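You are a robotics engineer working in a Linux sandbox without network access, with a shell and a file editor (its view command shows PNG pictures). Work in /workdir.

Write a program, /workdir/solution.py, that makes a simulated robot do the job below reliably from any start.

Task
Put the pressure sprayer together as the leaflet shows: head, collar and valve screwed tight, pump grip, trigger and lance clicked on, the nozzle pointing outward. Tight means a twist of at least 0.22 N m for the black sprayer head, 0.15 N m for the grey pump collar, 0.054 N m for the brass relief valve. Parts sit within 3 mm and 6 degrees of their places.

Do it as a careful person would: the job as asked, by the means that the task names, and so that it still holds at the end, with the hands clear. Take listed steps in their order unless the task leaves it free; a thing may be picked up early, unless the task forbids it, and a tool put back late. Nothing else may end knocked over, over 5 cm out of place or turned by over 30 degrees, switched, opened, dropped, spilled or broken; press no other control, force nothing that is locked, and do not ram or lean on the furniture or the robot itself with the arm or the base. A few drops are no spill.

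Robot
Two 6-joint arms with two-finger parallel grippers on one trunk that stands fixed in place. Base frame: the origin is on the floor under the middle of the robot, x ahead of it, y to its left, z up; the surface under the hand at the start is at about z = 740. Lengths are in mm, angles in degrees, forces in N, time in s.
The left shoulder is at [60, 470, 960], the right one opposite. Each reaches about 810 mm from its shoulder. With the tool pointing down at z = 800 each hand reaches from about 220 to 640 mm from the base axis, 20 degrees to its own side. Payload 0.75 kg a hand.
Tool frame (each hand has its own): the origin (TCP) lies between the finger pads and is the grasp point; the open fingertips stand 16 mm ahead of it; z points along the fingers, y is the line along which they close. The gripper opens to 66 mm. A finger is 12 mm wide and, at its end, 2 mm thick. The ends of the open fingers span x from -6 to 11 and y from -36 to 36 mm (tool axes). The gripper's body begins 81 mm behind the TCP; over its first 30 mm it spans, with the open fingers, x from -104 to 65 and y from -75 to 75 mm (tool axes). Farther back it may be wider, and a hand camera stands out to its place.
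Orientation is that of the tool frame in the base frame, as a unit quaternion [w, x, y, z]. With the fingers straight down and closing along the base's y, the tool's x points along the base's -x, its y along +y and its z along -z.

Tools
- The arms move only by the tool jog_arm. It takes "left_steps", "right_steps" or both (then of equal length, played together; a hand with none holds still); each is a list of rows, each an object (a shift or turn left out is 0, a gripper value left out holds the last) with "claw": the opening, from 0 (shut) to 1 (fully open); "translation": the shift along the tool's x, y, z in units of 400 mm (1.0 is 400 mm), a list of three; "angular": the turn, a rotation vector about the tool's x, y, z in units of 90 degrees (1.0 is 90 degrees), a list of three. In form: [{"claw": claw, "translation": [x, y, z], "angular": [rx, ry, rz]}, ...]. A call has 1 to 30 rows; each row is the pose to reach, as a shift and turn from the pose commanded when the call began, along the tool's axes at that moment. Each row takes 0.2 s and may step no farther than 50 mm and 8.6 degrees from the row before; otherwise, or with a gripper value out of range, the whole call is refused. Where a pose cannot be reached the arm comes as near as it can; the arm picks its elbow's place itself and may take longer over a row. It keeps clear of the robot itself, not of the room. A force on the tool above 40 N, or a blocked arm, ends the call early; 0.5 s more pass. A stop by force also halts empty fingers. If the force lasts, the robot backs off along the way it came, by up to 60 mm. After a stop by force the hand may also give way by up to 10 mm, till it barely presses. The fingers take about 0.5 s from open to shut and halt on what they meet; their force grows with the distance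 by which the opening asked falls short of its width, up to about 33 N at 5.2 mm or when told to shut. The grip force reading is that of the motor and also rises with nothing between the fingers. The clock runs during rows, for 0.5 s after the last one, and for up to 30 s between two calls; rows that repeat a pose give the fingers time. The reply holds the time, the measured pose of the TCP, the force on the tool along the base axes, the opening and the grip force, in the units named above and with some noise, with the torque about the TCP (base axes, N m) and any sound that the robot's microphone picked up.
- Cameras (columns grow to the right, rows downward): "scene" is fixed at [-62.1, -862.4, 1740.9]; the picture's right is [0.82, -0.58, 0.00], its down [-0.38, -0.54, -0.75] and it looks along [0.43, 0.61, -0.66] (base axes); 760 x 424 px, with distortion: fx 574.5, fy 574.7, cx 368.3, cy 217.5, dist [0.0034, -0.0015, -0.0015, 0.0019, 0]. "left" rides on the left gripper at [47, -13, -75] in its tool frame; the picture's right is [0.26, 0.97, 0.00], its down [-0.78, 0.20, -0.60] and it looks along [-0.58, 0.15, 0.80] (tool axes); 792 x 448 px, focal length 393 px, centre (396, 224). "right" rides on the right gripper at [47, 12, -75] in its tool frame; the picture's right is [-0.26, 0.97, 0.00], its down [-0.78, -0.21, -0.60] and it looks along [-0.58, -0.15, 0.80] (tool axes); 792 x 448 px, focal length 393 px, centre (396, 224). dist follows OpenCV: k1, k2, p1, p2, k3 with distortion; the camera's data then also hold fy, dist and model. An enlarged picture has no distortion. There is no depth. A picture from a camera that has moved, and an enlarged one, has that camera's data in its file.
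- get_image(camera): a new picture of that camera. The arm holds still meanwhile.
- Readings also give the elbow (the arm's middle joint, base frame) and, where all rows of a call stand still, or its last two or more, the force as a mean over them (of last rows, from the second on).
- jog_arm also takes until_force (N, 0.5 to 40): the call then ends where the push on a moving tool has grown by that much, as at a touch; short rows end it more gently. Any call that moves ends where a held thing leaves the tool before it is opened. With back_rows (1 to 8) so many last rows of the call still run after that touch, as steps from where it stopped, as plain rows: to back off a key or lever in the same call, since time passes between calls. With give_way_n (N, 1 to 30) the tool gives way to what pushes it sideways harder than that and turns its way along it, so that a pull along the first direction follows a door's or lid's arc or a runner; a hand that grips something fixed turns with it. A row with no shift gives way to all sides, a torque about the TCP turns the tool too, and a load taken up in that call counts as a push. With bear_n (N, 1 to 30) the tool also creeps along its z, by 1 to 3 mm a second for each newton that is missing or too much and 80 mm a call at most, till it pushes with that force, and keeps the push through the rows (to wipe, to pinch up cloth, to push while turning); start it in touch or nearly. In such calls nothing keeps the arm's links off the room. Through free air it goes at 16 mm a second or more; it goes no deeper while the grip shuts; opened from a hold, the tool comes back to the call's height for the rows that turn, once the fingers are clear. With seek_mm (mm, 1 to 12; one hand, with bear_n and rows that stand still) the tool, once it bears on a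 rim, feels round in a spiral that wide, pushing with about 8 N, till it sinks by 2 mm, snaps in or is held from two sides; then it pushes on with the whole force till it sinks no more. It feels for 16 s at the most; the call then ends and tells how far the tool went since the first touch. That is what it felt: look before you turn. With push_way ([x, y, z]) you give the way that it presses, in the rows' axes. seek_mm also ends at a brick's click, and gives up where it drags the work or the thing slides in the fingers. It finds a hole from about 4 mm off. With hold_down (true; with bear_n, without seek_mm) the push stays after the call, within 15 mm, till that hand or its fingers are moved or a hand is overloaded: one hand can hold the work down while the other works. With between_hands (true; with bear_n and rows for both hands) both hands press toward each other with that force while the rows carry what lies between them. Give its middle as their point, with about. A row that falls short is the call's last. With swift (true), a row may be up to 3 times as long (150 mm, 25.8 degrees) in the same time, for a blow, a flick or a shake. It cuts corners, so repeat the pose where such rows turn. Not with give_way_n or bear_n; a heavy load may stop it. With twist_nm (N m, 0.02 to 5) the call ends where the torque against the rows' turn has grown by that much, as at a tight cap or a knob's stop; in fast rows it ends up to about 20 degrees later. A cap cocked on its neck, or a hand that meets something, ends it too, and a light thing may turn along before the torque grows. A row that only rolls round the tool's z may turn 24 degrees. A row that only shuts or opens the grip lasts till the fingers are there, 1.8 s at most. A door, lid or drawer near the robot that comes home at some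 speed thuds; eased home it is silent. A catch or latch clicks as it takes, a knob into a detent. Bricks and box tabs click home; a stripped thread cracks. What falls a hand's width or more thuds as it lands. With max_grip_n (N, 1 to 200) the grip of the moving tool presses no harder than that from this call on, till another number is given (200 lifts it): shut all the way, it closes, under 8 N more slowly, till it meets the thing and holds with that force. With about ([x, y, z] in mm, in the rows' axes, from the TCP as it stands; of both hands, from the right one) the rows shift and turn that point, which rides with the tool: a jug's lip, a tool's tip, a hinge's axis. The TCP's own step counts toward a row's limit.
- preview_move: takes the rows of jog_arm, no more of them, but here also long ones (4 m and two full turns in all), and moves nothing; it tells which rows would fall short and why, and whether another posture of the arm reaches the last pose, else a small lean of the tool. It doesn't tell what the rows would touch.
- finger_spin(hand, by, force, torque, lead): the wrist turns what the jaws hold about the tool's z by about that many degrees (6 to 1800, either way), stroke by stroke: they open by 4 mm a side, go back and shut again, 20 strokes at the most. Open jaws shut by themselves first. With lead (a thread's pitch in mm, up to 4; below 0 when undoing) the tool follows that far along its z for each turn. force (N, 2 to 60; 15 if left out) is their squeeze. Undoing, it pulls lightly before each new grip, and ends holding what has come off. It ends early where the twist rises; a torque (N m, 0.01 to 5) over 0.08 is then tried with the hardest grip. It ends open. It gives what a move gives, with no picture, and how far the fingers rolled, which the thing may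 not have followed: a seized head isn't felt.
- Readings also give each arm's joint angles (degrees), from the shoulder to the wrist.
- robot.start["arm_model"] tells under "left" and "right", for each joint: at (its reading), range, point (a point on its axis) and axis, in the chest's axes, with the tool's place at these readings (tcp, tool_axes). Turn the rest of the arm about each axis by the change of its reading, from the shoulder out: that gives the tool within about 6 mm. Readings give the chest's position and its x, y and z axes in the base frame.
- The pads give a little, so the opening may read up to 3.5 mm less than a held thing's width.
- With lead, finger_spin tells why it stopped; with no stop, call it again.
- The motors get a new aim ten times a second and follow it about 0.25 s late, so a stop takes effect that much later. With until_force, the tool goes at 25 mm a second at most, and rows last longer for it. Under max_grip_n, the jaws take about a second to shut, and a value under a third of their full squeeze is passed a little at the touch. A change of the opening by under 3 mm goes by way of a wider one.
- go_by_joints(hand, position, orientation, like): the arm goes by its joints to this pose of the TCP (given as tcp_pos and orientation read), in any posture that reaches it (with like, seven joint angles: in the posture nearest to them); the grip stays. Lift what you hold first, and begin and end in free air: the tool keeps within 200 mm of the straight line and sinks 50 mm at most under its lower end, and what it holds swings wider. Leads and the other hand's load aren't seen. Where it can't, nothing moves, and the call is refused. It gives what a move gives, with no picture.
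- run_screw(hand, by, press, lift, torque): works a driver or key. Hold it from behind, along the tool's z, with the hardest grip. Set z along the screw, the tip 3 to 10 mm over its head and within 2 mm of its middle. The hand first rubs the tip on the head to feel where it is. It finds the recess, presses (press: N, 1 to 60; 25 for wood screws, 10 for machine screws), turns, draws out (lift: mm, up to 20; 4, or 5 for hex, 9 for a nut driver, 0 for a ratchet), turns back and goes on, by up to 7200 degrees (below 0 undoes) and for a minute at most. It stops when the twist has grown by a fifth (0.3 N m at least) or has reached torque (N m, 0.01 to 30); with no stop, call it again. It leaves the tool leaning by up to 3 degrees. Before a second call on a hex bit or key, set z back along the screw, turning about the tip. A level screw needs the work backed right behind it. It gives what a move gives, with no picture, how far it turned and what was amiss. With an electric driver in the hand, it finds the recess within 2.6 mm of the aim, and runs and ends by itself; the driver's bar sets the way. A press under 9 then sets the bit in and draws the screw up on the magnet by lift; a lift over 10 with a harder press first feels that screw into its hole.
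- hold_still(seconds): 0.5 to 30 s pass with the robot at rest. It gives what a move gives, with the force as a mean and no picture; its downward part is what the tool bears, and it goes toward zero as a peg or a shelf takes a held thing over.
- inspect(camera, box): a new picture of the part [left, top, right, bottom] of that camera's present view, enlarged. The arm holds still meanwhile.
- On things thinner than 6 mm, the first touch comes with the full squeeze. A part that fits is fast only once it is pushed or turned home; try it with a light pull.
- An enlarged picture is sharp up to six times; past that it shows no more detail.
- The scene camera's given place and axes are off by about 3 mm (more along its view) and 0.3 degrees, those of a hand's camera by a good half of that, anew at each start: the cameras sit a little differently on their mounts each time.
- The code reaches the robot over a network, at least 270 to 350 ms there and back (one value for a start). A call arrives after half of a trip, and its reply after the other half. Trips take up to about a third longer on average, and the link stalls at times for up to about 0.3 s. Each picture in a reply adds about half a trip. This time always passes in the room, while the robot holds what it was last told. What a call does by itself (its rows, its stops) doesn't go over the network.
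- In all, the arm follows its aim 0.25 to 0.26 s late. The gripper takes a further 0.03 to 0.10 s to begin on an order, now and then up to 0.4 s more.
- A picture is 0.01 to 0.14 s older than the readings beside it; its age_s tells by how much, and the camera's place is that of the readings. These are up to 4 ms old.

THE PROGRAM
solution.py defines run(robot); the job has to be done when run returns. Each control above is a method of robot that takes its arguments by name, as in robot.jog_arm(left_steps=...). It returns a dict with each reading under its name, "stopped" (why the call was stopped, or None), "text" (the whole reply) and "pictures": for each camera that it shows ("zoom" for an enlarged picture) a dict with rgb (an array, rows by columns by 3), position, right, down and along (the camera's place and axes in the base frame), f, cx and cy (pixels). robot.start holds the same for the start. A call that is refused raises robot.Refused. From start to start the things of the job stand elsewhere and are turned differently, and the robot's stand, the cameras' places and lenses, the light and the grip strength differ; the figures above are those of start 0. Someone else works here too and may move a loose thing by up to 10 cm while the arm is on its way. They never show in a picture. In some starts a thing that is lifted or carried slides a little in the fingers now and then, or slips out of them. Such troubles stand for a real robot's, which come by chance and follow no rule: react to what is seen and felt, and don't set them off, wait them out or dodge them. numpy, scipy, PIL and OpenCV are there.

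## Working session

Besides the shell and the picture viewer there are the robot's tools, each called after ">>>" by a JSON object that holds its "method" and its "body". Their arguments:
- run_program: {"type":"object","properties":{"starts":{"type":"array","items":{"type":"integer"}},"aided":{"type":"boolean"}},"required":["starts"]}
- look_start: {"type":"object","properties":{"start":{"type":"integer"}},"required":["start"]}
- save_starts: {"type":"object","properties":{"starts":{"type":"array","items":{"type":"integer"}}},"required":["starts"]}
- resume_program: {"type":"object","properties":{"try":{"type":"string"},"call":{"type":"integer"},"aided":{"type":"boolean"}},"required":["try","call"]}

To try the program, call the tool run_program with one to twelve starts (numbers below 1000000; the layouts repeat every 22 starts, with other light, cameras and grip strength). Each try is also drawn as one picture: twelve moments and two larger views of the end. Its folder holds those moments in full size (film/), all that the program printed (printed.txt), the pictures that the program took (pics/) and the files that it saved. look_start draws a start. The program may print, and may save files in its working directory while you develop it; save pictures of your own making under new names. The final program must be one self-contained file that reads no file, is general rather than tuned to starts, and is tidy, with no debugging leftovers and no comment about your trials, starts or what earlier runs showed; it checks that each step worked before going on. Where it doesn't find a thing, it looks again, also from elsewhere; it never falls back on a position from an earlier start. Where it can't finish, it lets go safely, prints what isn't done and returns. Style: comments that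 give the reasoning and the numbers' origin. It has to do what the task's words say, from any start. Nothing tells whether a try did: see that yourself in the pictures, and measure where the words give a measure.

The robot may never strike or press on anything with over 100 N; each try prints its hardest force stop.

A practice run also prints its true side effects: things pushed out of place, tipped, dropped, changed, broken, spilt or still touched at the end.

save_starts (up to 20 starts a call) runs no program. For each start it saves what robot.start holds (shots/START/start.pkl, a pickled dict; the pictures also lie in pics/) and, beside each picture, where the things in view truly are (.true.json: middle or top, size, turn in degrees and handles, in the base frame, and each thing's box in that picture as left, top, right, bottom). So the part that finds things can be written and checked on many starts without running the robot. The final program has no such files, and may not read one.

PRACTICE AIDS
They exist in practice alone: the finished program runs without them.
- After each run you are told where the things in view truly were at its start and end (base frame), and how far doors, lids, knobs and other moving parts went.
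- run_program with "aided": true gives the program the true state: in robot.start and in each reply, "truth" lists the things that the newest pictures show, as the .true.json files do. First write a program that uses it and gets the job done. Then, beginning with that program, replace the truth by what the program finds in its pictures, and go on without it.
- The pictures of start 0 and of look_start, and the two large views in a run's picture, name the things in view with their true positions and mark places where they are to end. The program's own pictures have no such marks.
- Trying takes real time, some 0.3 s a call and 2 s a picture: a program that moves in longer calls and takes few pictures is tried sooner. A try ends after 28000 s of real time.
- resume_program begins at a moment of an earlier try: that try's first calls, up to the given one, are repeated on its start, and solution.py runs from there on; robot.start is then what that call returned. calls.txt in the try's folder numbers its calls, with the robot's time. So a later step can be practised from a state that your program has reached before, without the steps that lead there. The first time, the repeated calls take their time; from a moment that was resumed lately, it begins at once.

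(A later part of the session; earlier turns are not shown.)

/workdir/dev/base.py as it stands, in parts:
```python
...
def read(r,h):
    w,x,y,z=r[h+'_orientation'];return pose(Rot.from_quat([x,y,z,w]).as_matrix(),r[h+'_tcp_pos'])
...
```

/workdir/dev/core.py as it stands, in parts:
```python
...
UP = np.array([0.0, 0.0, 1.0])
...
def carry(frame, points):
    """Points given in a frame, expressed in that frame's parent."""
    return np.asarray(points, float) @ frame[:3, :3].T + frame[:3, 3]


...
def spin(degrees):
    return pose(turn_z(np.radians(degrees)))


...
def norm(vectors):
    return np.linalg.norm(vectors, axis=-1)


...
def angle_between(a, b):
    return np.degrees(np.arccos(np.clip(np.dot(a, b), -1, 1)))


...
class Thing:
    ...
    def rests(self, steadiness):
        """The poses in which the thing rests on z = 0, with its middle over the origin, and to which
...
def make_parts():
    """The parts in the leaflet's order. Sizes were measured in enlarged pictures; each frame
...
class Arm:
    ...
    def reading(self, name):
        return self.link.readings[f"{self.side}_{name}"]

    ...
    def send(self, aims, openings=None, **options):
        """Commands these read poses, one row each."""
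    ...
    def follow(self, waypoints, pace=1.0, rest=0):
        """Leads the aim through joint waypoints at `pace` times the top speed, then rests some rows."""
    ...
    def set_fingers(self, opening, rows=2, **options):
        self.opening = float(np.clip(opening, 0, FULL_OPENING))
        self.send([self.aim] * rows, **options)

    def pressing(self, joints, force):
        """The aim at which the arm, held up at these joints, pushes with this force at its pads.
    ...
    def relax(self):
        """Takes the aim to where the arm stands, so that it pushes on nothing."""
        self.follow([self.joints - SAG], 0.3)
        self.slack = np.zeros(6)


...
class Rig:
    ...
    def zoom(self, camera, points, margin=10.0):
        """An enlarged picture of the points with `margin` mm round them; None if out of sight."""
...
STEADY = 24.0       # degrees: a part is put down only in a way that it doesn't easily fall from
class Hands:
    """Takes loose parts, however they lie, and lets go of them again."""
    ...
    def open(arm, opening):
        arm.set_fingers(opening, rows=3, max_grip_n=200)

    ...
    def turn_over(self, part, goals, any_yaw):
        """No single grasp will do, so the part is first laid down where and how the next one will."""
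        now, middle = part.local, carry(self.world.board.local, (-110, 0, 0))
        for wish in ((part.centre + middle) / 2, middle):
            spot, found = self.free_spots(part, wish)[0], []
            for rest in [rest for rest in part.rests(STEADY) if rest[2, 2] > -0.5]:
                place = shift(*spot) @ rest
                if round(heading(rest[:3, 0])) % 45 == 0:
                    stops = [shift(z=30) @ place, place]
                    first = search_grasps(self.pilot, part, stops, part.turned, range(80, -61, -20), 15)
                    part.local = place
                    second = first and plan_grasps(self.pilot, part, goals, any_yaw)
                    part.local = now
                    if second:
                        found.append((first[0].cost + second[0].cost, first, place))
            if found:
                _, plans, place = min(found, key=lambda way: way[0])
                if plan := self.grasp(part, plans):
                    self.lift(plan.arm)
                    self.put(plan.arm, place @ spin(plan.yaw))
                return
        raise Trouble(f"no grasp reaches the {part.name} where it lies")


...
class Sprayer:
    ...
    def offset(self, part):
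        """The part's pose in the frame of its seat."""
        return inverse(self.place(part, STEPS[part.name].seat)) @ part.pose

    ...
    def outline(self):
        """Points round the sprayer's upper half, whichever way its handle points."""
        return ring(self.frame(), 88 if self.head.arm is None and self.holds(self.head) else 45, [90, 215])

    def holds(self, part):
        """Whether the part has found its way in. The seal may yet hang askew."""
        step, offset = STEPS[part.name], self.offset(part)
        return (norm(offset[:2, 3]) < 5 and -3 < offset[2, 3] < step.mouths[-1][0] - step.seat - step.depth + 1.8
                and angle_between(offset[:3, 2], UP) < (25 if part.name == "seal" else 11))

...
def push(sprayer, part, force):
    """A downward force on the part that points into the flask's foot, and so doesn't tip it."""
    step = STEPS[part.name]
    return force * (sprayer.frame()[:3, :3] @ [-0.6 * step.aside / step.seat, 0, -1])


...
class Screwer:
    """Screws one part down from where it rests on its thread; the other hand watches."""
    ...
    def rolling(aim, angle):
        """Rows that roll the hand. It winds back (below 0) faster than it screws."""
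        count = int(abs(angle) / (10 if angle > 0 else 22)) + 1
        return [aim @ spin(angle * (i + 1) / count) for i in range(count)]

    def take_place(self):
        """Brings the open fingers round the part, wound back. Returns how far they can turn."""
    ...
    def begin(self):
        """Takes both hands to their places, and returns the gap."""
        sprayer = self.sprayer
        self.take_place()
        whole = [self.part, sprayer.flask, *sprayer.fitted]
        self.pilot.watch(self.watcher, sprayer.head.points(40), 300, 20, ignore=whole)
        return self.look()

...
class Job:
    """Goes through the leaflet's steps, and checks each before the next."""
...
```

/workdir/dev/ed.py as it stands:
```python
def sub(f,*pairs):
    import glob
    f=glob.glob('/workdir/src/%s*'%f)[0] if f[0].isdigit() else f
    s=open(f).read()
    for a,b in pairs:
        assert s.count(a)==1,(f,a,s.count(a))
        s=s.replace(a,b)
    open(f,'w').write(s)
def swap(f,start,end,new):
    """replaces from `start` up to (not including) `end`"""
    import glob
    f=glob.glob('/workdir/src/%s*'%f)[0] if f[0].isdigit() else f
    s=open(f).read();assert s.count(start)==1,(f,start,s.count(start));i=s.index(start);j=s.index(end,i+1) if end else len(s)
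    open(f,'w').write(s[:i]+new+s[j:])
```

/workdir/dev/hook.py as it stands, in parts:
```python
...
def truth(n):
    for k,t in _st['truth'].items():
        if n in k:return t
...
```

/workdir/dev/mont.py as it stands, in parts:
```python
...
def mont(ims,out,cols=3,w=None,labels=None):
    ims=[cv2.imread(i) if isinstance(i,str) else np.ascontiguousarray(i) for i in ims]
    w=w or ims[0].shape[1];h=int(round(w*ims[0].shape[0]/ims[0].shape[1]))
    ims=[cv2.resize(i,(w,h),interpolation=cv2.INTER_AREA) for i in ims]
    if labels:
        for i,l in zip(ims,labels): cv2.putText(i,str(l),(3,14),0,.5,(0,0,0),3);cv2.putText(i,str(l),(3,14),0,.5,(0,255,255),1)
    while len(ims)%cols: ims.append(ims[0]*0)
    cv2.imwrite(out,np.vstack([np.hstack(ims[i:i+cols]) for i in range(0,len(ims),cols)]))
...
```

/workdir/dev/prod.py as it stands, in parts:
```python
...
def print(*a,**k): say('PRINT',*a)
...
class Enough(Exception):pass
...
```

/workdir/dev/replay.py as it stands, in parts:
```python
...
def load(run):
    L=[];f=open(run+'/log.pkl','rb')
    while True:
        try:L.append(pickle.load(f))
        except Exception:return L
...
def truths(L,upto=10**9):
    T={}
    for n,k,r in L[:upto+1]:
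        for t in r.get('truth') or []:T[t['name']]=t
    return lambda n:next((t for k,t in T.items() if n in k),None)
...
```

View /workdir/v/m.png

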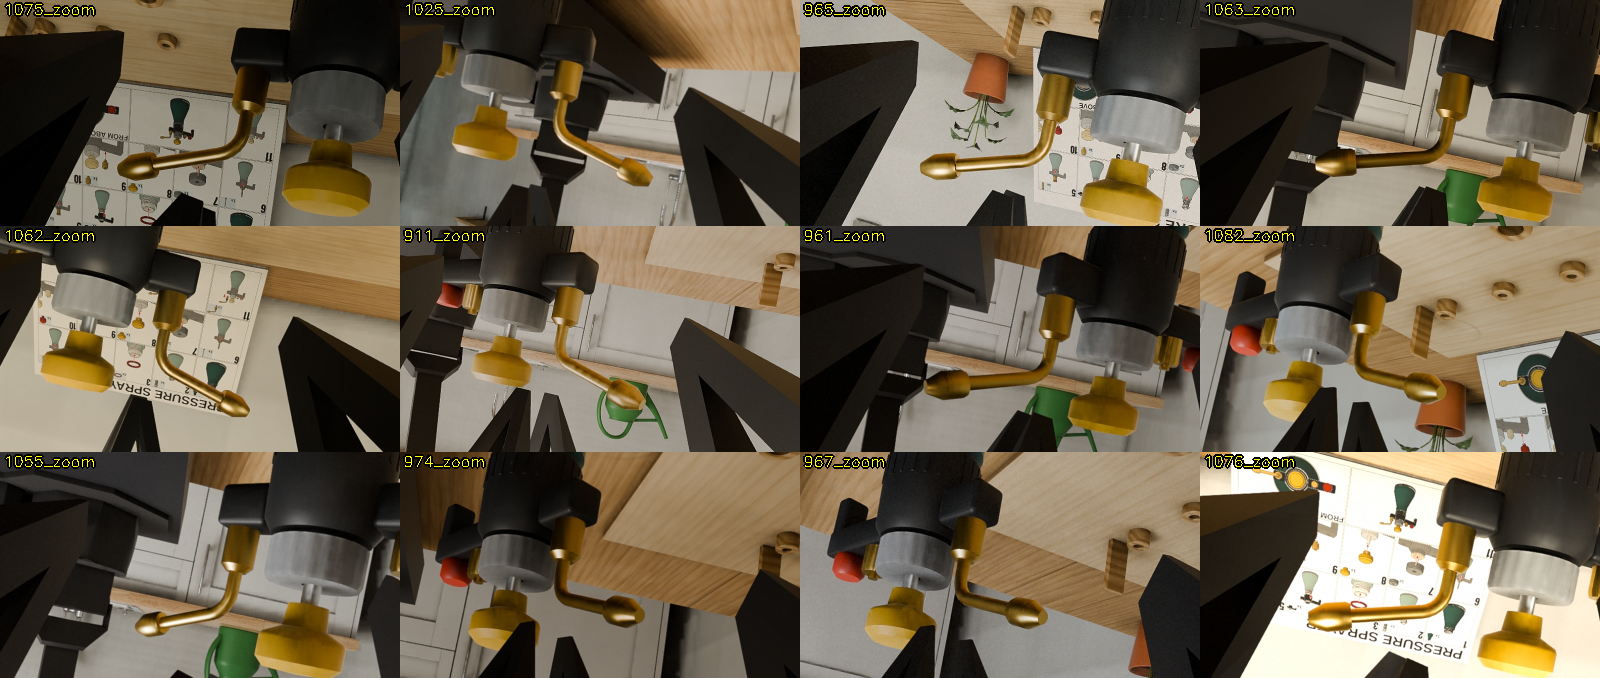

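View /workdir/runs/041_start136/film.png

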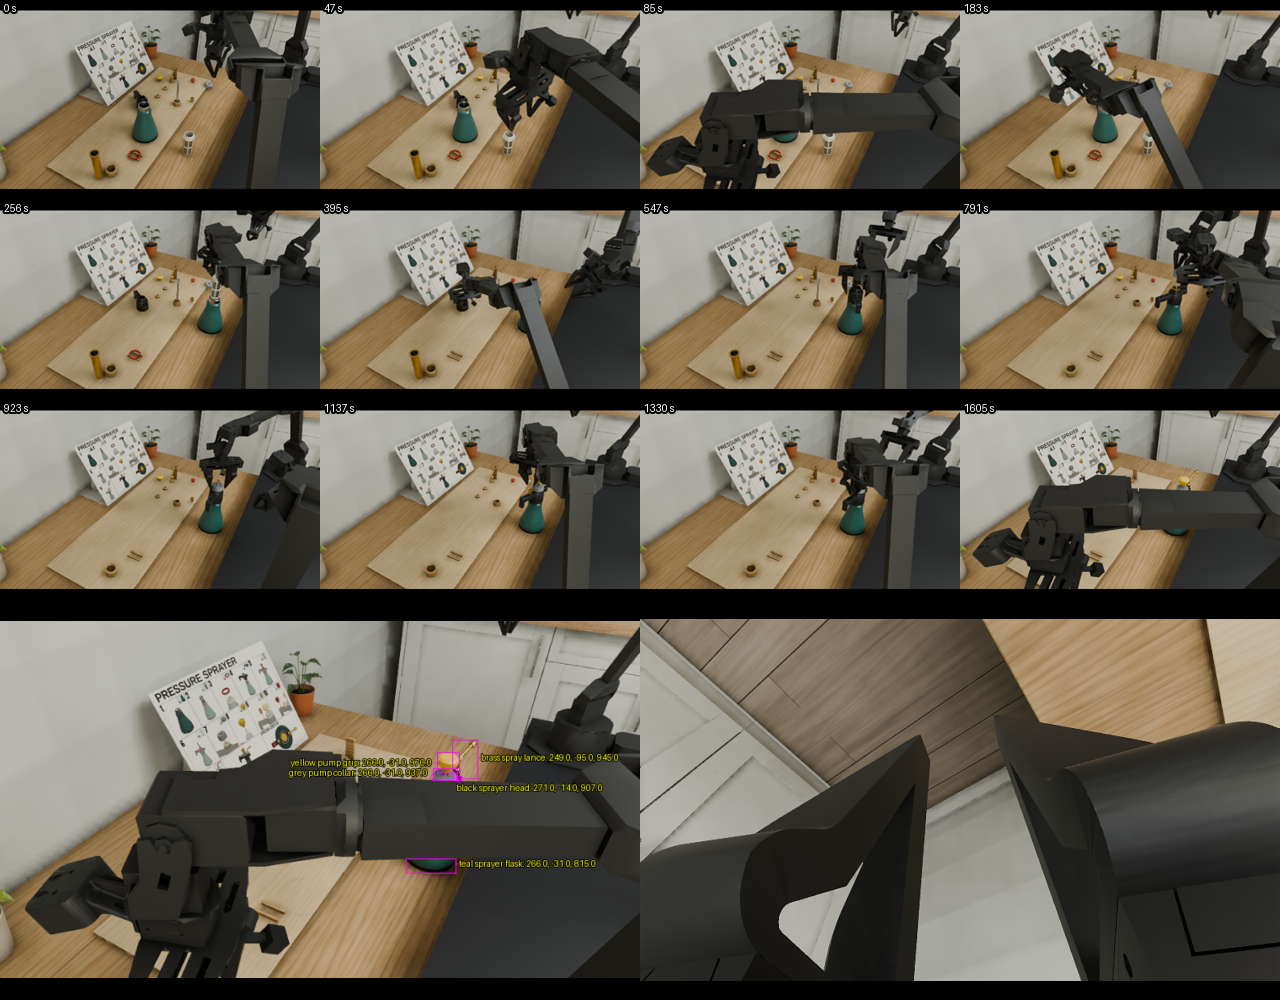

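```bash
cd /workdir && cat > dev/p.sh <<'EOF'
#!/bin/bash
# p.sh RUN FROM TO [COLS WIDTH] : montage of the program's own pictures with these numbers
cd /workdir; F=$(ls runs/$1/pics/*.png | sort -V | awk -F/ -v a=$2 -v b=$3 '{n=$NF+0} n>=a&&n<=b'); echo $F | wc -w; ./py dev/mont.py ${4:-5} ${5:-320} $F
EOF
chmod +x dev/p.sh; F=""; for s in 136 141 149; do F="$F $(ls runs/041_start$s/pics/*.png | sort -V | tail -22 | head -8)"; done; ./py dev/mont.py 6 266 $F; ls runs/041_start144/pics/*.png | sort -V | sed 's/.*\///; s/_zoom.png//' | tr '\n' ' '
```

```text
000_left.png 000_right.png 000_scene.png 006_scene.png 007 008 009 011_left.png 014_left.png 016_left.png 019_left.png 021_left.png 024_left.png 026_left.png 029_left.png 031_left.png 034_left.png 037_left.png 040_right.png 043_right.png 045_right.png 048_right.png 050_right.png 053_right.png 055_right.png 058_right.png 060_right.png 063_right.png 066_right.png 070 073 083 087 099 100 104 108 116 122 123 124 125 127 128 130 142 143 152 153 157 159 164 169 170 172 173 174 175 180 181 184 185 196 197 220 221 224 226 232 237 238 239 240 242 243 248 249 252 253 256 262 263 266 267 269 282 283 286 287 289 298 299 302 303 305 316 317 318 319 335 336 340 341 351 352 358 359 370 371 384 385 400 401 426 427 430 433 440 445 446 447 448 450 451 460 461 469 470 473 479 490 495 496 497 498 500 501 503 514 515 530 531 543 544 558 559 560 561 563 565 571 575 576 577 578 580 581 583 588 589 591 593 594 596 601 602 604 608 609 619 620 628 629 634 635 643 644 663 664 668 670 676 679 680 681 682 684 685 687 692 693 695 705 706 709 715 723 726 727 728 729 731 732 736 737 741 742 753 754 755 756 763 764 765 766 775 776 777 778 791 792 793 794 801 802 803 804 816 817 818 819 829 830 831 832 840 841 842 843 869 870 871 872 878 879 880 881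 906 907 908 909 919 920 921 922 950 951 952 953 961 962 963 964 990 991 992 993 995 996 998 1000 1005 1008 1009 1010 1011 1013 1014 1023 1024 1032 1033 1039 1042 1055 1060 1061 1062 1063 1065 1066 1072 1073 1082 1083 
```

View /workdir/v/m.png

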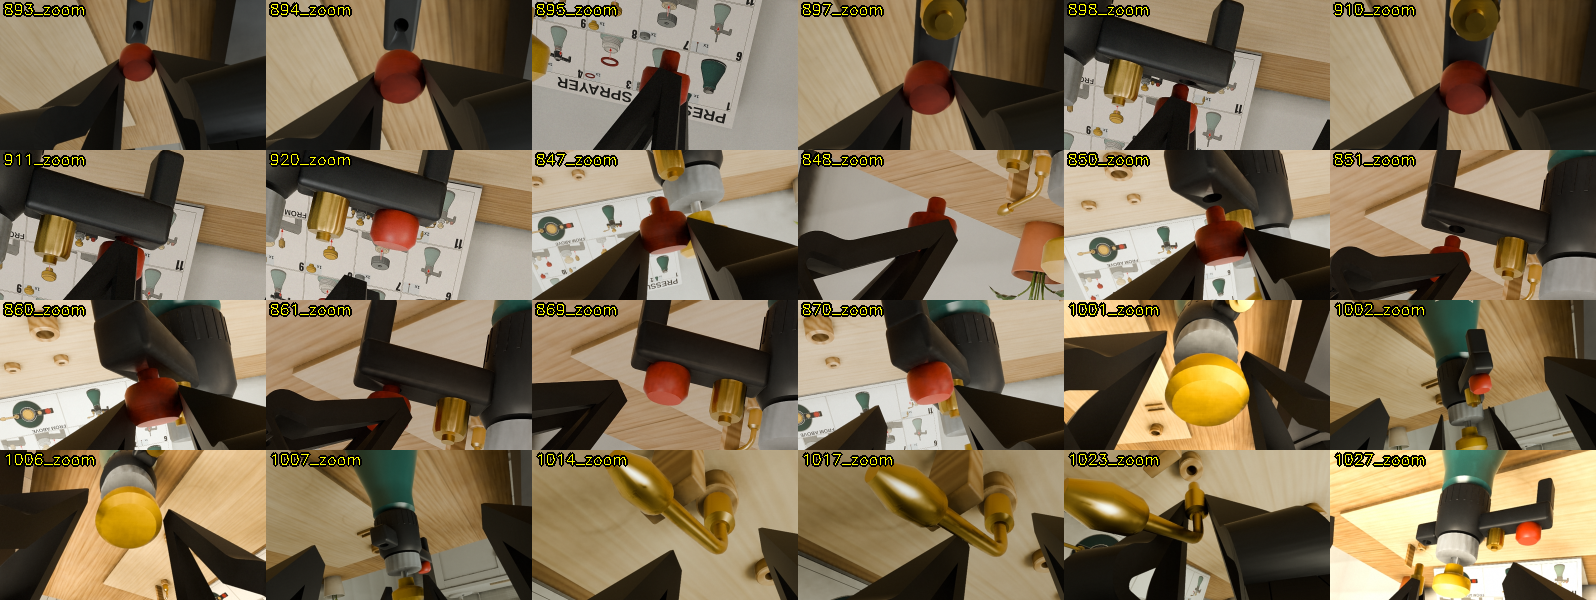

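```bash
cd /workdir && dev/p.sh 041_start144 490 664 7 228; sed -n '440,625p' runs/041_start144/calls.txt | grep -v "jog_arm$\|inspect$" | head -20
```

```text
49
474 805.8 s hold_still
477 809.3 s go_by_joints
480 813.8 s go_by_joints
487 824.5 s hold_still
490 828.0 s go_by_joints
493 832.3 s go_by_joints
498 863.0 s hold_still
501 866.5 s go_by_joints
506 873.5 s go_by_joints
```

View /workdir/v/m.png

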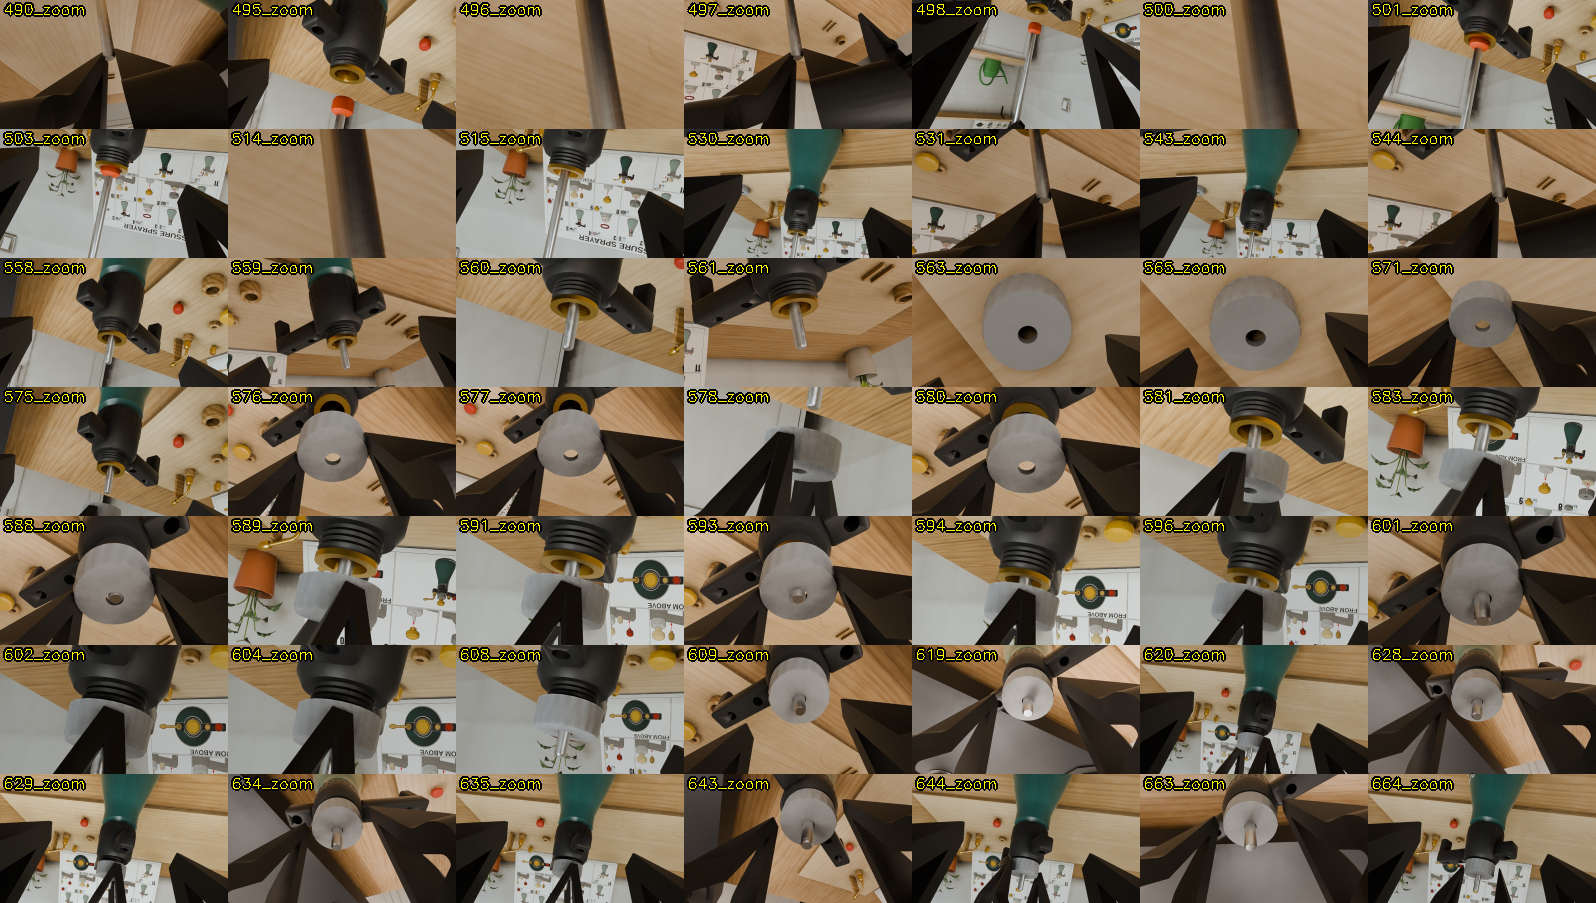

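```bash
cd /workdir && for s in 132 145; do grep hold_still runs/041_start$s/calls.txt; done; c=$(grep hold_still runs/041_start132/calls.txt | cut -d' ' -f1); dev/p.sh 041_start132 $((c+30)) $((c+75)) 6 266; cp v/m.png v/a1.png; c=$(grep hold_still runs/041_start145/calls.txt | cut -d' ' -f1); dev/p.sh 041_start145 $((c+30)) $((c+75)) 6 266; cp v/m.png v/a2.png; ./py -c "
import cv2,numpy as np
cv2.imwrite('v/m.png',np.vstack([cv2.imread('v/a1.png'),cv2.imread('v/a2.png')]))"
```

```text
929 1537.9 s hold_still
944 1628.7 s hold_still
12
14
```

View /workdir/v/m.png

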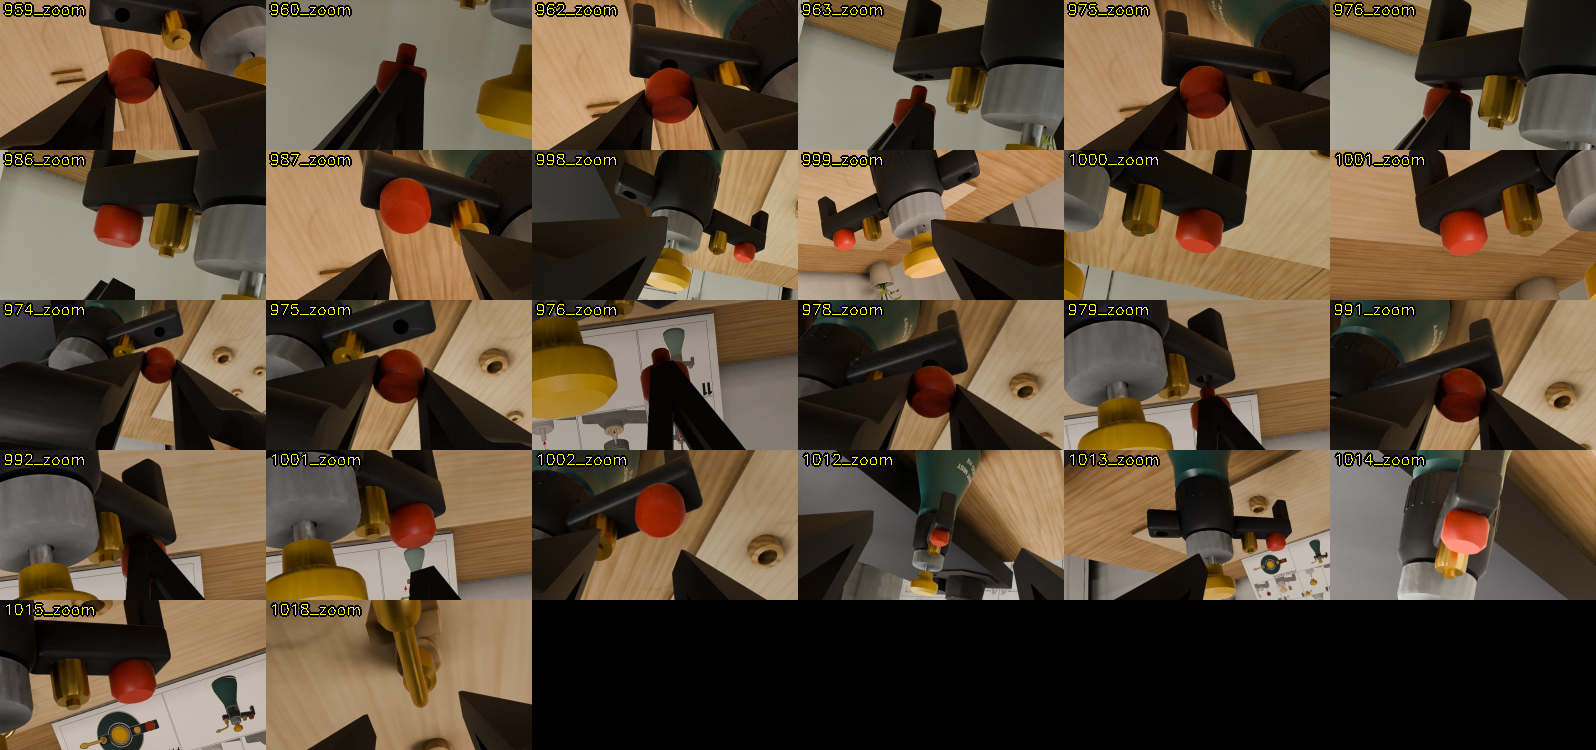

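```bash
cd /workdir && cat > /tmp/e4.py <<'EOF'
from ed import *
sub('80',('''        return (norm(offset[:2, 3]) < 5 and -3 < offset[2, 3] < step.mouths[-1][0] - step.seat - step.depth + 1.8
''','''        sunk = step.mouths[-1][0] - step.seat - offset[2, 3]
        return (norm(carry(offset, UP * sunk)[:2]) < 5 and offset[2, 3] > -3 and sunk > step.depth - 1.8
'''))
sub('75',('''        for wish in ((part.centre + middle) / 2, middle):
''','''        # The collar and the grip can be turned right over only by way of their narrow rims.
        for steadiness, wish in itertools.product((STEADY, STEADY / 3), ((part.centre + middle) / 2, middle)):
'''),("for rest in part.rests(STEADY) if rest[2, 2] > -0.5]","for rest in part.rests(steadiness) if rest[2, 2] > -0.5]"))
EOF
./py /tmp/e4.py && ./build dev/prod.py && ./py -c "
from core import *
for p in make_parts():
    print(p.name,[(s,sorted({int(round(angle_between(r[:3,2],UP))) for r in p.rests(s)})) for s in (24,16,12,8,4)])
" && (timeout 560 ./py dev/t_lying.py 1 4 collar > /tmp/a.txt & timeout 560 ./py dev/t_lying.py 2 6 grip > /tmp/b.txt; wait; cat /tmp/a.txt /tmp/b.txt)
```

```text
flask [(24, [0, 102]), (16, [0, 102, 180]), (12, [0, 102, 180]), (8, [0, 102, 180]), (4, [0, 102, 180])]
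strainer [(24, [0, 88, 180]), (16, [0, 88, 180]), (12, [0, 88, 180]), (8, [0, 88, 180]), (4, [0, 88, 180])]
seal [(24, [0]), (16, [0]), (12, [0]), (8, [0, 90]), (4, [0, 90])]
head [(24, [0, 90, 168]), (16, [0, 90, 168]), (12, [0, 90, 168]), (8, [0, 90, 168]), (4, [0, 56, 60, 66, 72, 78, 84, 90, 92, 118, 120, 132, 144, 152, 156, 168, 180])]
barrel [(24, [88, 180]), (16, [0, 88, 180]), (12, [0, 88, 180]), (8, [0, 88, 180]), (4, [0, 88, 180])]
rod [(24, [92]), (16, [92]), (12, [0, 92]), (8, [0, 92]), (4, [0, 92])]
collar [(24, [0, 180]), (16, [0, 90, 180]), (12, [0, 90, 180]), (8, [0, 90, 180]), (4, [0, 90, 180])]
grip [(24, [0, 58, 180]), (16, [0, 58, 90, 180]), (12, [0, 58, 90, 180]), (8, [0, 58, 90, 180]), (4, [0, 58, 90, 180])]
valve [(24, [90]), (16, [0, 90, 180]), (12, [0, 90, 180]), (8, [0, 90, 180]), (4, [0, 90, 180])]
trigger [(24, [90, 180]), (16, [0, 90, 180]), (12, [0, 90, 180]), (8, [0, 64, 90, 180]), (4, [0, 54, 64, 90, 136, 180])]
lance [(24, [90]), (16, [90]), (12, [52, 90, 106]), (8, [52, 54, 90, 106]), (4, [52, 54, 56, 58, 60, 62, 66, 68, 70, 74, 78, 82, 86, 90, 98, 106, 108, 110])]
collar ok180(42) ok90(4) ok180(17) ok90(6)
grip ok180(19) ok90(4) ok59(2) ok180(25) ok90(4) ok59(14)
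```

```bash
cd /workdir && ./py dev/tight.py 040 head collar | cut -c1-200
```

```text
start110 head s203 [203] s330 [328] s212 [209] s157 [153] T0.45 [16 f15] | later 2
start110 collar s330 [328] s330 [333] s277 [249 f26] T0.46 [1 f24] | later 1
start111 head s199 [200] s330 [328] s211 [212] T0.06 [34] s120 [119] T0.60 [16 f18] | later 1
start111 collar s330 [329] s330 [329] s308 [253 f54] T0.44 [1 f29] | later 1
start112 head s244 [243] s330 [329] s212 [211] s131 [124] T0.55 [3 f29] | later 1
start112 collar s330 [329] s330 [330] s281 [250 f15] T0.40 [2 f21] | later 0
start114 head s212 [211] s330 [328] s211 [211] s140 [140] T0.47 [19 f12] | later -3
start114 collar s330 [329] s330 [333] s283 [248 f34] T0.49 [1 f21] | later -1
start115 head s330 [327] s212 [213] s90 [89] T0.01 [35] s120 [56 f61] T0.51 [1 f30] | later 2
start115 collar s330 [329] s330 [331] s266 [249 f16] T0.41 [1 f23] | later 1
start117 head s204 [203] s330 [326] s212 [212] s174 [167] T0.55 [2 f29] | later 0
start117 collar s330 [325] s330 [329] s299 [255 f38] T0.39 [3 f20] | later 0
start121 head s330 [328] s212 [212] s113 [112] T0.23 [31] s60 [1 f58] T0.51 [0 f32] | later 2
start121 collar s330 [330] s330 [329] s285 [250 f28] T0.44 [2 f30] | later -1
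start126 head s301 [300] s330 [326] s213 [212] T0.04 [32] s120 [38 f80] T0.48 [1 f32] | later 1
start126 collar s330 [330] s330 [330] s330 [250 f75] s72 [3 f70] T0.47 [0 f24] | later 0
start128 head s200 [200] s330 [330] s211 [211] s160 [158] T0.50 [10 f23] | later 1
start128 collar s330 [329] s330 [330] s304 [252 f51] T0.43 [1 f25] | later 0
start129 head s213 [213] s330 [324] s215 [215] s167 [155 f8] T0.50 [3 f29] | later 1
start129 collar s258 [252 f6] T0.28 [0 f14] s60 [0 f51] T0.17 [0 f9] s60 [0 f54] T0.45 [2 f28] | later -1
start130 head s330 [329] s213 [214] s330 [325] T0.08 [35] s120 [5 f80] T0.57 [2 f30] | later 0
start130 collar s330 [331] s330 [333] s307 [246 f60] T0.33 [2 f20] | later -1
start131 head s195 [195] s330 [329] s211 [211] s179 [173] T0.54 [2 f30] | later 1
start131 collar s330 [330] s330 [330] s272 [251 f21] T0.49 [1 f29] | later 1
```

```bash
cd /workdir; cat > dev/loose.py <<'EOF'
"""mean true relative yaw of head, collar and valve in each later phase (positive = tighter)"""
from replay import *
import re
for run in sorted(sum((glob.glob('runs/%s*'%t) for t in sys.argv[1:]),[])):
    txt=open(run+'/out.txt').read();L=load(run)
    done={m[2]:int(m[1]) for m in re.finditer(r'\[(\d+) \S+ \S+\] DONE (\w+)',txt)}
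    if 'lance' not in done:continue
    calls=sorted({int(m[1]) for m in re.finditer(r'\[(\d+) \S+ \S+\] \.*(fit|search)\(',txt)})
    out=[]
    for p,b in (('head','flask'),('collar','head'),('valve','head')):
        rel=[]
        for c in calls:
            if c>=done[p]:
                T=truths(L,c);rel.append((c,T(p)['yaw']-T(b)['yaw']))
        r0=rel[0][1];seq=[]
        for c,r in rel:
            d=int((r0-r+180)%360-180);ph=next(k for k,v in done.items() if c<=v)[0]
            if not seq or seq[-1]!=(ph,d):seq.append((ph,d))
        out.append(p+': '+' '.join('%s%d'%s for s in seq[-9:]))
    print(run[5:],' | '.join(out[:1]))
EOF
grep -n "def truths" -A14 dev/replay.py; ./py dev/loose.py 038 039 040
```

```text
63:def truths(L,upto=10**9):
64-    T={}
65-    for n,k,r in L[:upto+1]:
66-        for t in r.get('truth') or []:T[t['name']]=t
67-    return lambda n:next((t for k,t in T.items() if n in k),None)
68-def surveyed(run):
69-    L,rig=open_run(run);V=list(views_of(run,L,rig,1,26).values());T=truths(L,52)
70-    e,pts=pickle.load(open(run+'/cal2.pkl','rb'))
71-    for c in e:rig.errors_of(c)[:]=e[c]
72-    for v in V:v.place(rig)
73-    W=World();tints=[Tints(v) for v in V];W.find_board(tints);pts=pts[W.on_table(pts)];level(rig,V,pts,W.ground(pts));W.fit_board(V)
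74-    return L,rig,V,T,W,tints
75-def crop(view,c,rad,size,img=None):
76-    u,d=view.project(c);s=size/2/(rad*view.focal/d);sg=-1 if view.frame[2,1]>0 else 1
77-    return cv2.warpAffine(np.ascontiguousarray(view.rgb[:,:,::-1] if img is None else img),np.array([[sg*s,0,size/2-sg*s*u[0]],[0,sg*s,size/2-sg*s*u[1]]]),(size,size))
038_start66 head: v1 v2 v1 t1 l1 l2 l1 l2 l1
038_start67 head: c-1 c0 c1 g1 v1 t1 l1 l2 l1
038_start69 head: g1 v1 v2 v1 v2 v1 t1 l1 l0
038_start73 head: v2 v1 v2 v1 t1 t2 t1 l1 l2
038_start76 head: c1 g1 v1 v0 v1 t1 t0 l0 l1
038_start84 head: c0 c-1 c0 c1 g1 v1 t1 l1 l2
038_start86 head: c1 c2 g2 v2 v1 v2 v1 t1 l1
039_start100 head: g1 v1 v0 v1 v0 v1 t1 l1 l0
039_start101 head: v0 v1 v0 v1 v0 t0 t1 l1 l0
039_start102 head: c0 g0 v0 v1 v0 v1 v0 t0 l0
039_start103 head: b0 r0 c0 c-1 c0 g0 v0 t0 l0
039_start105 head: v1 v0 v1 v0 v1 v0 t0 t1 l1
039_start107 head: v2 v3 v4 v3 v4 t4 t3 t4 l4
039_start90 head: c1 c2 g2 g1 v1 v0 v1 t1 l1
039_start94 head: b-1 r-1 c-1 g-1 v-1 v0 v-1 t-1 l-1
039_start96 head: g1 v1 v0 v1 v0 v-1 t-1 l-1 l-2
039_start97 head: c0 g0 g1 v1 v0 v-1 t-1 t0 l0
039_start99 head: v2 v1 v2 v1 v2 v1 v0 t0 l0
040_start110 head: c0 c1 g1 v1 v2 v1 v2 t2 l2
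040_start111 head: c1 c2 g2 v2 t2 t1 l1 l2 l1
040_start112 head: v1 v0 t0 l0 l1 l0 l1 l0 l1
040_start114 head: c2 g2 g1 v1 v0 t0 t-1 t-3 l-3
040_start115 head: g1 v1 v0 v1 v0 v1 t1 l1 l2
040_start117 head: v0 v1 v0 v1 t1 t0 t1 t0 l0
040_start121 head: v2 v1 v2 v1 v2 v1 t1 l1 l2
040_start126 head: v1 v2 v1 v2 v1 t1 l1 l2 l1
040_start128 head: v1 v2 v1 v2 t2 t1 l1 l2 l1
040_start129 head: c1 g1 g2 v2 v1 v2 v1 t1 l1
040_start130 head: v0 v1 v0 v1 v0 t0 t-1 l-1 l0
040_start131 head: v1 v0 v1 v0 t0 l0 l1 l0 l1
```

```bash
cd /workdir && cat > dev/ramp.py <<'EOF'
from replay import *
import re
for run in sorted(sum((glob.glob('runs/%s*'%t) for t in sys.argv[2:]),[])):
    txt=open(run+'/out.txt').read();L=load(run);p=sys.argv[1];b='flask' if p=='head' else 'head'
    cp={m[2]:int(m[1]) for m in re.finditer(r'\[(\d+) \S+ \S+\] CHECKPOINT (\w+)',txt)};done={m[2]:int(m[1]) for m in re.finditer(r'\[(\d+) \S+ \S+\] DONE (\w+)',txt)}
    if p not in done:continue
    looks=[int(m[1]) for m in re.finditer(r'\[(\d+) \S+ \S+\] \.*look\(',txt)]
    for m in re.finditer(r'\[(\d+) \S+ \S+\] \.*tighten',txt):
        c=int(m[1])
        if not cp[p]<c<=done[p]:continue
        a=max(l for l in looks if l<c);z=min(l for l in looks if l>=c)
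        rel=lambda k:truths(L,k)(p)['yaw']-truths(L,k)(b)['yaw']
        d=(rel(a)-rel(z)+180)%360-180
        M=[L[k][2][('left' if 'left_steps' in L[k][1] else 'right')+'_moment'][2] for k in range(c-10,c+1) if L[k][0]=='jog_arm']
        if d>5 and max(M)>0.2:print(run[5:],'rel %d'%d,' '.join('%.2f'%x for x in M))
EOF
./py dev/ramp.py head 037 038 039 040; ./py dev/ramp.py collar 037 038 039 040; sed -n 1,125p dev/prod.py | cut -c1-220 | sed -n '1,15p;68,125p'
```

```text
# ---- hooks for the production job ----
import functools,traceback
RESUME=None;STOP_AFTER=None;SHOTS=True
def print(*a,**k): say('PRINT',*a)
def _name(x):
    if isinstance(x,Thing):return x.name
    if isinstance(x,Arm):return x.side[0].upper()
    if isinstance(x,(float,np.floating)):return '%.2f'%x
    if isinstance(x,(int,str,bool,np.integer,np.bool_)):return str(x)
    if isinstance(x,(list,tuple)) and x and isinstance(x[0],(Thing,Arm)):return '['+','.join(map(_name,x))+']'
    if isinstance(x,Plan):return 'plan(%s c%.1f h%.0f pitch%.0f roll%s yaw%.0f)'%(x.arm.side[0],x.cost,x.hold.height,np.degrees(np.arcsin(-x.grasp[2,2])),'0' if x.grasp[2,0]<=1e-6 else '180',x.yaw)
    return ''
_depth=[0]
def trace(cls,name,after=None,quiet=False):
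    f=cls.__dict__[name];static=isinstance(f,staticmethod);f=getattr(cls,name)
trace(Screwer,'strokes',lambda r,s,*a:'M%.2f'%s.arm.reading('moment')[2],True);trace(Screwer,'tighten',None,True);trace(Screwer,'look',lambda r,s:_tru(s.part.name),True);trace(Screwer,'turn_sprayer');trace(Job,'face',lam
trace(Job,'hold_over');trace(Job,'enter');trace(Job,'hook');trace(Job,'recover');trace(Job,'finish');trace(Job,'is_on_sprayer')
trace(Job,'measure',lambda r,s,arm,h,b,**k:'rel%s tilt%.1f'%((arm.load.pose-s.sprayer.place(arm.load,h,b))[:3,3].round(1),angle_between(arm.load.pose[:3,2],UP)),True)
trace(Job,'lower',lambda r,s,arm,*a:_off(s.sprayer,arm.load),True);trace(Job,'line_up');trace(Job,'click')
_pg=plan_grasps
def plan_grasps(*a,**k):
    t0=time.process_time();r=_pg(*a,**k)
    if len(a)<5 and sys._getframe(1).f_code.co_name=='take':say('.'*_depth[0]+'plans',*map(_name,r[:2]),'cpu%.0f'%(time.process_time()-t0))
    return r
def job_state(job): return dict(yaw=job.yaw,clicked=[p.name for p in job.clicked],fitted=[p.name for p in job.sprayer.fitted],boards=job.eyes.boards,rng=job.pilot.random,pic=_st['pic'],readings={k:v for k,v in job.rig.li
def job_restore(job,S):
    restore(job.rig,job.world,S);X=S['extra'];P=job.world.parts
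    job.yaw=X['yaw'];job.clicked={P[n] for n in X['clicked']};job.sprayer.fitted=[P[n] for n in X['fitted']];job.eyes.boards=X['boards'];job.pilot.random=X['rng'];job.rig.link.readings=X['readings']
_do=Job.do
class Enough(Exception):pass
def _do2(s,part,**k):
    checkpoint(part.name,s.rig,s.world,job_state(s));t0,n0,c0=_st['t'],_st['n'],time.process_time();_do(s,part,**k)
    say('DONE',part.name,'%.0fs %d calls cpu%.0f'%(_st['t']-t0,_st['n']-n0,time.process_time()-c0))
    if part.name==STOP_AFTER:raise Enough()
Job.do=_do2
_run=run
def run(robot):
    spy=Spy(robot)
    if RESUME:
        S=pickle.load(open(glob.glob('/workdir/runs/%s*/cp_%s.pkl'%RESUME)[0],'rb'));spy.start=pickle.load(open(S['start'],'rb'));_st.update(n=S['n'],start=S['start'])
        def go(job):
            job_restore(job,S)
            if 'left_tcp_pos' in robot.start:job.rig.link.readings=robot.start
            P=list(job.world.parts.values())
            for p in P[P.index(job.world.parts[RESUME[1]]):]:job.do(p)
        Job.run=go
    else:
        _st['start']='/workdir/cache/'+_key(robot.start)+'_start.pkl';pickle.dump(dict(robot.start),open(_st['start'],'wb'))
    try:_run(spy)
    except Enough:pass
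    except Exception:say('CRASH',traceback.format_exc())
    say('END cpu %.0f'%time.process_time())Traceback (most recent call last):
  File "/workdir/dev/ramp.py", line 11, in <module>
    a=max(l for l in looks if l<c);z=min(l for l in looks if l>=c)
ValueError: max() iterable argument is empty
Traceback (most recent call last):
  File "/workdir/dev/ramp.py", line 11, in <module>
    a=max(l for l in looks if l<c);z=min(l for l in looks if l>=c)
ValueError: max() iterable argument is empty
```

```bash
cd /workdir && ./py dev/ramp.py head 038 039 040; echo; ./py dev/ramp.py collar 038 039 040; grep -h CHECKPOINT runs/040_start131/out.txt runs/040_start114/out.txt; ls runs/040_start131 | head -30; cat build; grep -n "def _tru" -A6 dev/prod.py dev/hook.py | cut -c1-200
```

```text
038_start67 rel 34 0.01 0.00 -0.05 0.19 0.20 0.20 0.18 0.31 -0.05 -0.02 -0.07
038_start69 rel 13 0.03 0.05 -0.04 0.32 0.64 0.57 0.68 0.66 -0.12 -0.09 -0.06
038_start73 rel 15 0.04 0.07 0.03 0.23 0.51 0.63 0.59 0.68 -0.07 -0.14 -0.08
038_start87 rel 35 0.04 -0.02 -0.05 0.15 0.16 0.07 0.16 0.53 0.03 0.01 -0.06
039_start103 rel 34 0.00 0.01 0.01 0.12 0.11 0.13 0.15 0.35 -0.17 -0.12 -0.03
039_start107 rel 19 0.04 0.05 -0.02 0.15 0.31 0.57 0.62 0.53 -0.25 0.03 0.04
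039_start96 rel 18 0.04 0.01 -0.04 0.17 0.37 0.45 0.58 0.57 -0.22 -0.08 -0.02
040_start110 rel 16 -0.03 0.03 -0.02 0.17 0.39 0.51 0.63 0.58 0.01 -0.14 0.01
040_start111 rel 16 -0.01 0.04 0.10 0.31 0.71 0.69 0.68 0.64 -0.14 0.02 0.00
040_start114 rel 19 0.07 0.00 -0.01 0.18 0.37 0.60 0.59 0.60 -0.18 0.06 -0.04
040_start121 rel 31 0.00 -0.01 -0.01 0.10 0.11 0.13 0.31 0.54 -0.18 -0.02 -0.05
040_start128 rel 10 0.06 0.01 0.02 0.52 0.52 0.62 0.63 0.62 0.00 -0.04 -0.11

039_start94 rel 16 -0.09 -0.03 -0.03 -0.02 0.22 0.36 0.24 0.42 0.45 -0.17 -0.05
[54 p340 84s] CHECKPOINT flask call 54
[86 p425 172s] CHECKPOINT strainer call 86
[122 p501 224s] CHECKPOINT seal call 122
[172 p598 313s] CHECKPOINT head call 172
[306 p865 559s] CHECKPOINT barrel call 306
[344 p945 614s] CHECKPOINT rod call 344
[381 p1027 675s] CHECKPOINT collar call 381
[479 p1280 862s] CHECKPOINT grip call 479
[521 p1356 928s] CHECKPOINT valve call 521
[810 p1899 1390s] CHECKPOINT trigger call 810
[852 p1995 1481s] CHECKPOINT lance call 852
[54 p379 84s] CHECKPOINT flask call 54
[89 p457 174s] CHECKPOINT strainer call 89
[131 p563 249s] CHECKPOINT seal call 131
[199 p680 357s] CHECKPOINT head call 199
[331 p926 590s] CHECKPOINT barrel call 331
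[375 p1019 658s] CHECKPOINT rod call 375
[417 p1113 728s] CHECKPOINT collar call 417
[524 p1387 923s] CHECKPOINT grip call 524
[570 p1461 994s] CHECKPOINT valve call 570
[934 p2122 1568s] CHECKPOINT trigger call 934
[1133 p2459 1900s] CHECKPOINT lance call 1133
calls.txt
cp_barrel.pkl
cp_collar.pkl
cp_flask.pkl
cp_grip.pkl
cp_head.pkl
cp_lance.pkl
cp_rod.pkl
cp_seal.pkl
cp_strainer.pkl
cp_trigger.pkl
cp_valve.pkl
film
film.png
log.pkl
out.txt
pics
printed.txt
shot_0056_001.jpg
shot_0061_002.jpg
shot_0071_003.jpg
shot_0074_004.jpg
shot_0074_005.jpg
shot_0086_006.jpg
shot_0086_007.jpg
shot_0088_008.jpg
shot_0090_009.jpg
shot_0095_010.jpg
shot_0099_011.jpg
shot_0099_012.jpg
#!/bin/bash
# ./build            -> clean solution.py
# ./build dev/x.py   -> solution.py with dev hooks and that script appended
cd /workdir; cat src/*.py > dev/core.py
if [ -n "$1" ]; then cat dev/core.py dev/hook.py "$@" > solution.py; else cp dev/core.py solution.py; fi
python3 -m py_compile solution.py
dev/prod.py:30:def _tru(n):
dev/prod.py-31-    k={'flask':'flask','head':'head','collar':'collar','grip':'grip','rod':'rod','barrel':'barrel'}.get(n,n);t=truth(k)
dev/prod.py-32-    return '' if not t else 'true %s y%d t%d%s'%([round(v,1) for v in t['centre']],t['yaw'],t['tilt'],'' if t['n']>=_st['n']-2 else '(old)')
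dev/prod.py-33-def _where(p): return 'None' if p.local is None else '%s t%.0f'%(p.centre.round(1),angle_between(p.pose[:3,2],UP))
dev/prod.py-34-def _off(sp,p):
dev/prod.py-35-    o=sp.offset(p);return 'off%s tilt%.1f yaw%.0f'%(o[:3,3].round(1),angle_between(o[:3,2],UP),heading(o[:3,0]))
dev/prod.py-36-_fits=[]
```

```bash
cd /workdir && cat > dev/x_ramp.py <<'EOF'

RESUME=('040_start131',XCP)
def _exp(job,part,**k):
    p=job.world.parts[XPART];b='flask' if XPART=='head' else 'head';s=Screwer(job,p);s.begin();arm=s.arm;s.take_place()
    def rel():
        job.rig.zoom(s.watcher.side,job.sprayer.outline());return (truth(XPART)['yaw']-truth(b)['yaw']),truth('flask')['yaw'],truth('head')['yaw']
    if XPART!='valve':arm.send(s.rolling(arm.aim,12))
    arm.relax();arm.set_fingers(0,max_grip_n=200)
    arm.follow([arm.pressing(arm.joints,push(job.sprayer,p,XPRESS))],0.15,rest=1)
    r0=rel();tot=0
    for step in XSTEPS:
        arm.send([arm.aim@spin(step)]);tot+=step;m=[arm.reading('moment')[2]];r=rel();m.append(arm.reading('moment')[2])
        say('X cmd %d M %.2f %.2f rel %d flask %d head %d'%(tot,*m,*[(a-b+180)%360-180 for a,b in zip(r0,r)]))
    arm.relax();Hands.open(arm,s.opening)
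    raise Enough()
Job.do=_exp
def _run(robot):Job(robot).run()
EOF
echo "XCP='barrel';XPART='head';XPRESS=20;XSTEPS=[-1]*16+[1]*24" > /tmp/x.py; ./build dev/prod.py /tmp/x.py dev/x_ramp.py
```

```text
(no output)
```

>>> {"method": "resume_program", "body": {"try": "040_start131", "call": 306, "aided": true}}

```text
start 131: the program ran to its end; ended at 643 s after 95 calls; force stops 0; side effects: none; picture: runs/042_start131/film.png
truly, at the start (base frame, mm): teal sprayer flask middle [633.0, 311.0, 824.0], turned 101.0 degrees; white strainer tube middle [471.0, 352.0, 797.0], turned -31.0 degrees; red neck seal middle [520.0, 270.0, 759.0], turned -90.0 degrees; brass pump barrel middle [493.0, 446.0, 808.0], turned -48.0 degrees; piston rod middle [520.0, -90.0, 820.0], turned -90.0 degrees; black sprayer head middle [703.0, 95.0, 780.0], turned -122.0 degrees; grey pump collar middle [440.0, -151.0, 755.0], turned -176.0 degrees; yellow pump grip middle [467.0, -40.0, 764.0], turned -24.0 degrees; brass relief valve middle [481.0, 93.0, 761.0], turned 67.0 degrees; red thumb trigger middle [714.0, -306.0, 760.0], turned -32.0 degrees; brass spray lance middle [630.0, -285.0, 789.0], turned -90.0 degrees; sprayer kit board middle [610.0, 40.0, 776.0], turned -90.0 degrees
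truly, at the end (base frame, mm): teal sprayer flask middle [341.0, 76.0, 815.0], turned 179.0 degrees; white strainer tube middle [341.0, 76.0, 853.0], turned 180.0 degrees; red neck seal middle [342.0, 76.0, 895.0], turned -85.0 degrees; brass pump barrel middle [493.0, 446.0, 808.0], turned -48.0 degrees; piston rod middle [520.0, -90.0, 820.0], turned -90.0 degrees; black sprayer head middle [337.0, 58.0, 907.0], turned 78.0 degrees; grey pump collar middle [440.0, -151.0, 755.0], turned -176.0 degrees; yellow pump grip middle [467.0, -40.0, 764.0], turned -24.0 degrees; brass relief valve middle [481.0, 93.0, 761.0], turned 67.0 degrees; red thumb trigger middle [714.0, -306.0, 760.0], turned -32.0 degrees; brass spray lance middle [630.0, -285.0, 789.0], turned -90.0 degrees; sprayer kit board middle [610.0, 40.0, 776.0], turned -90.0 degrees
```

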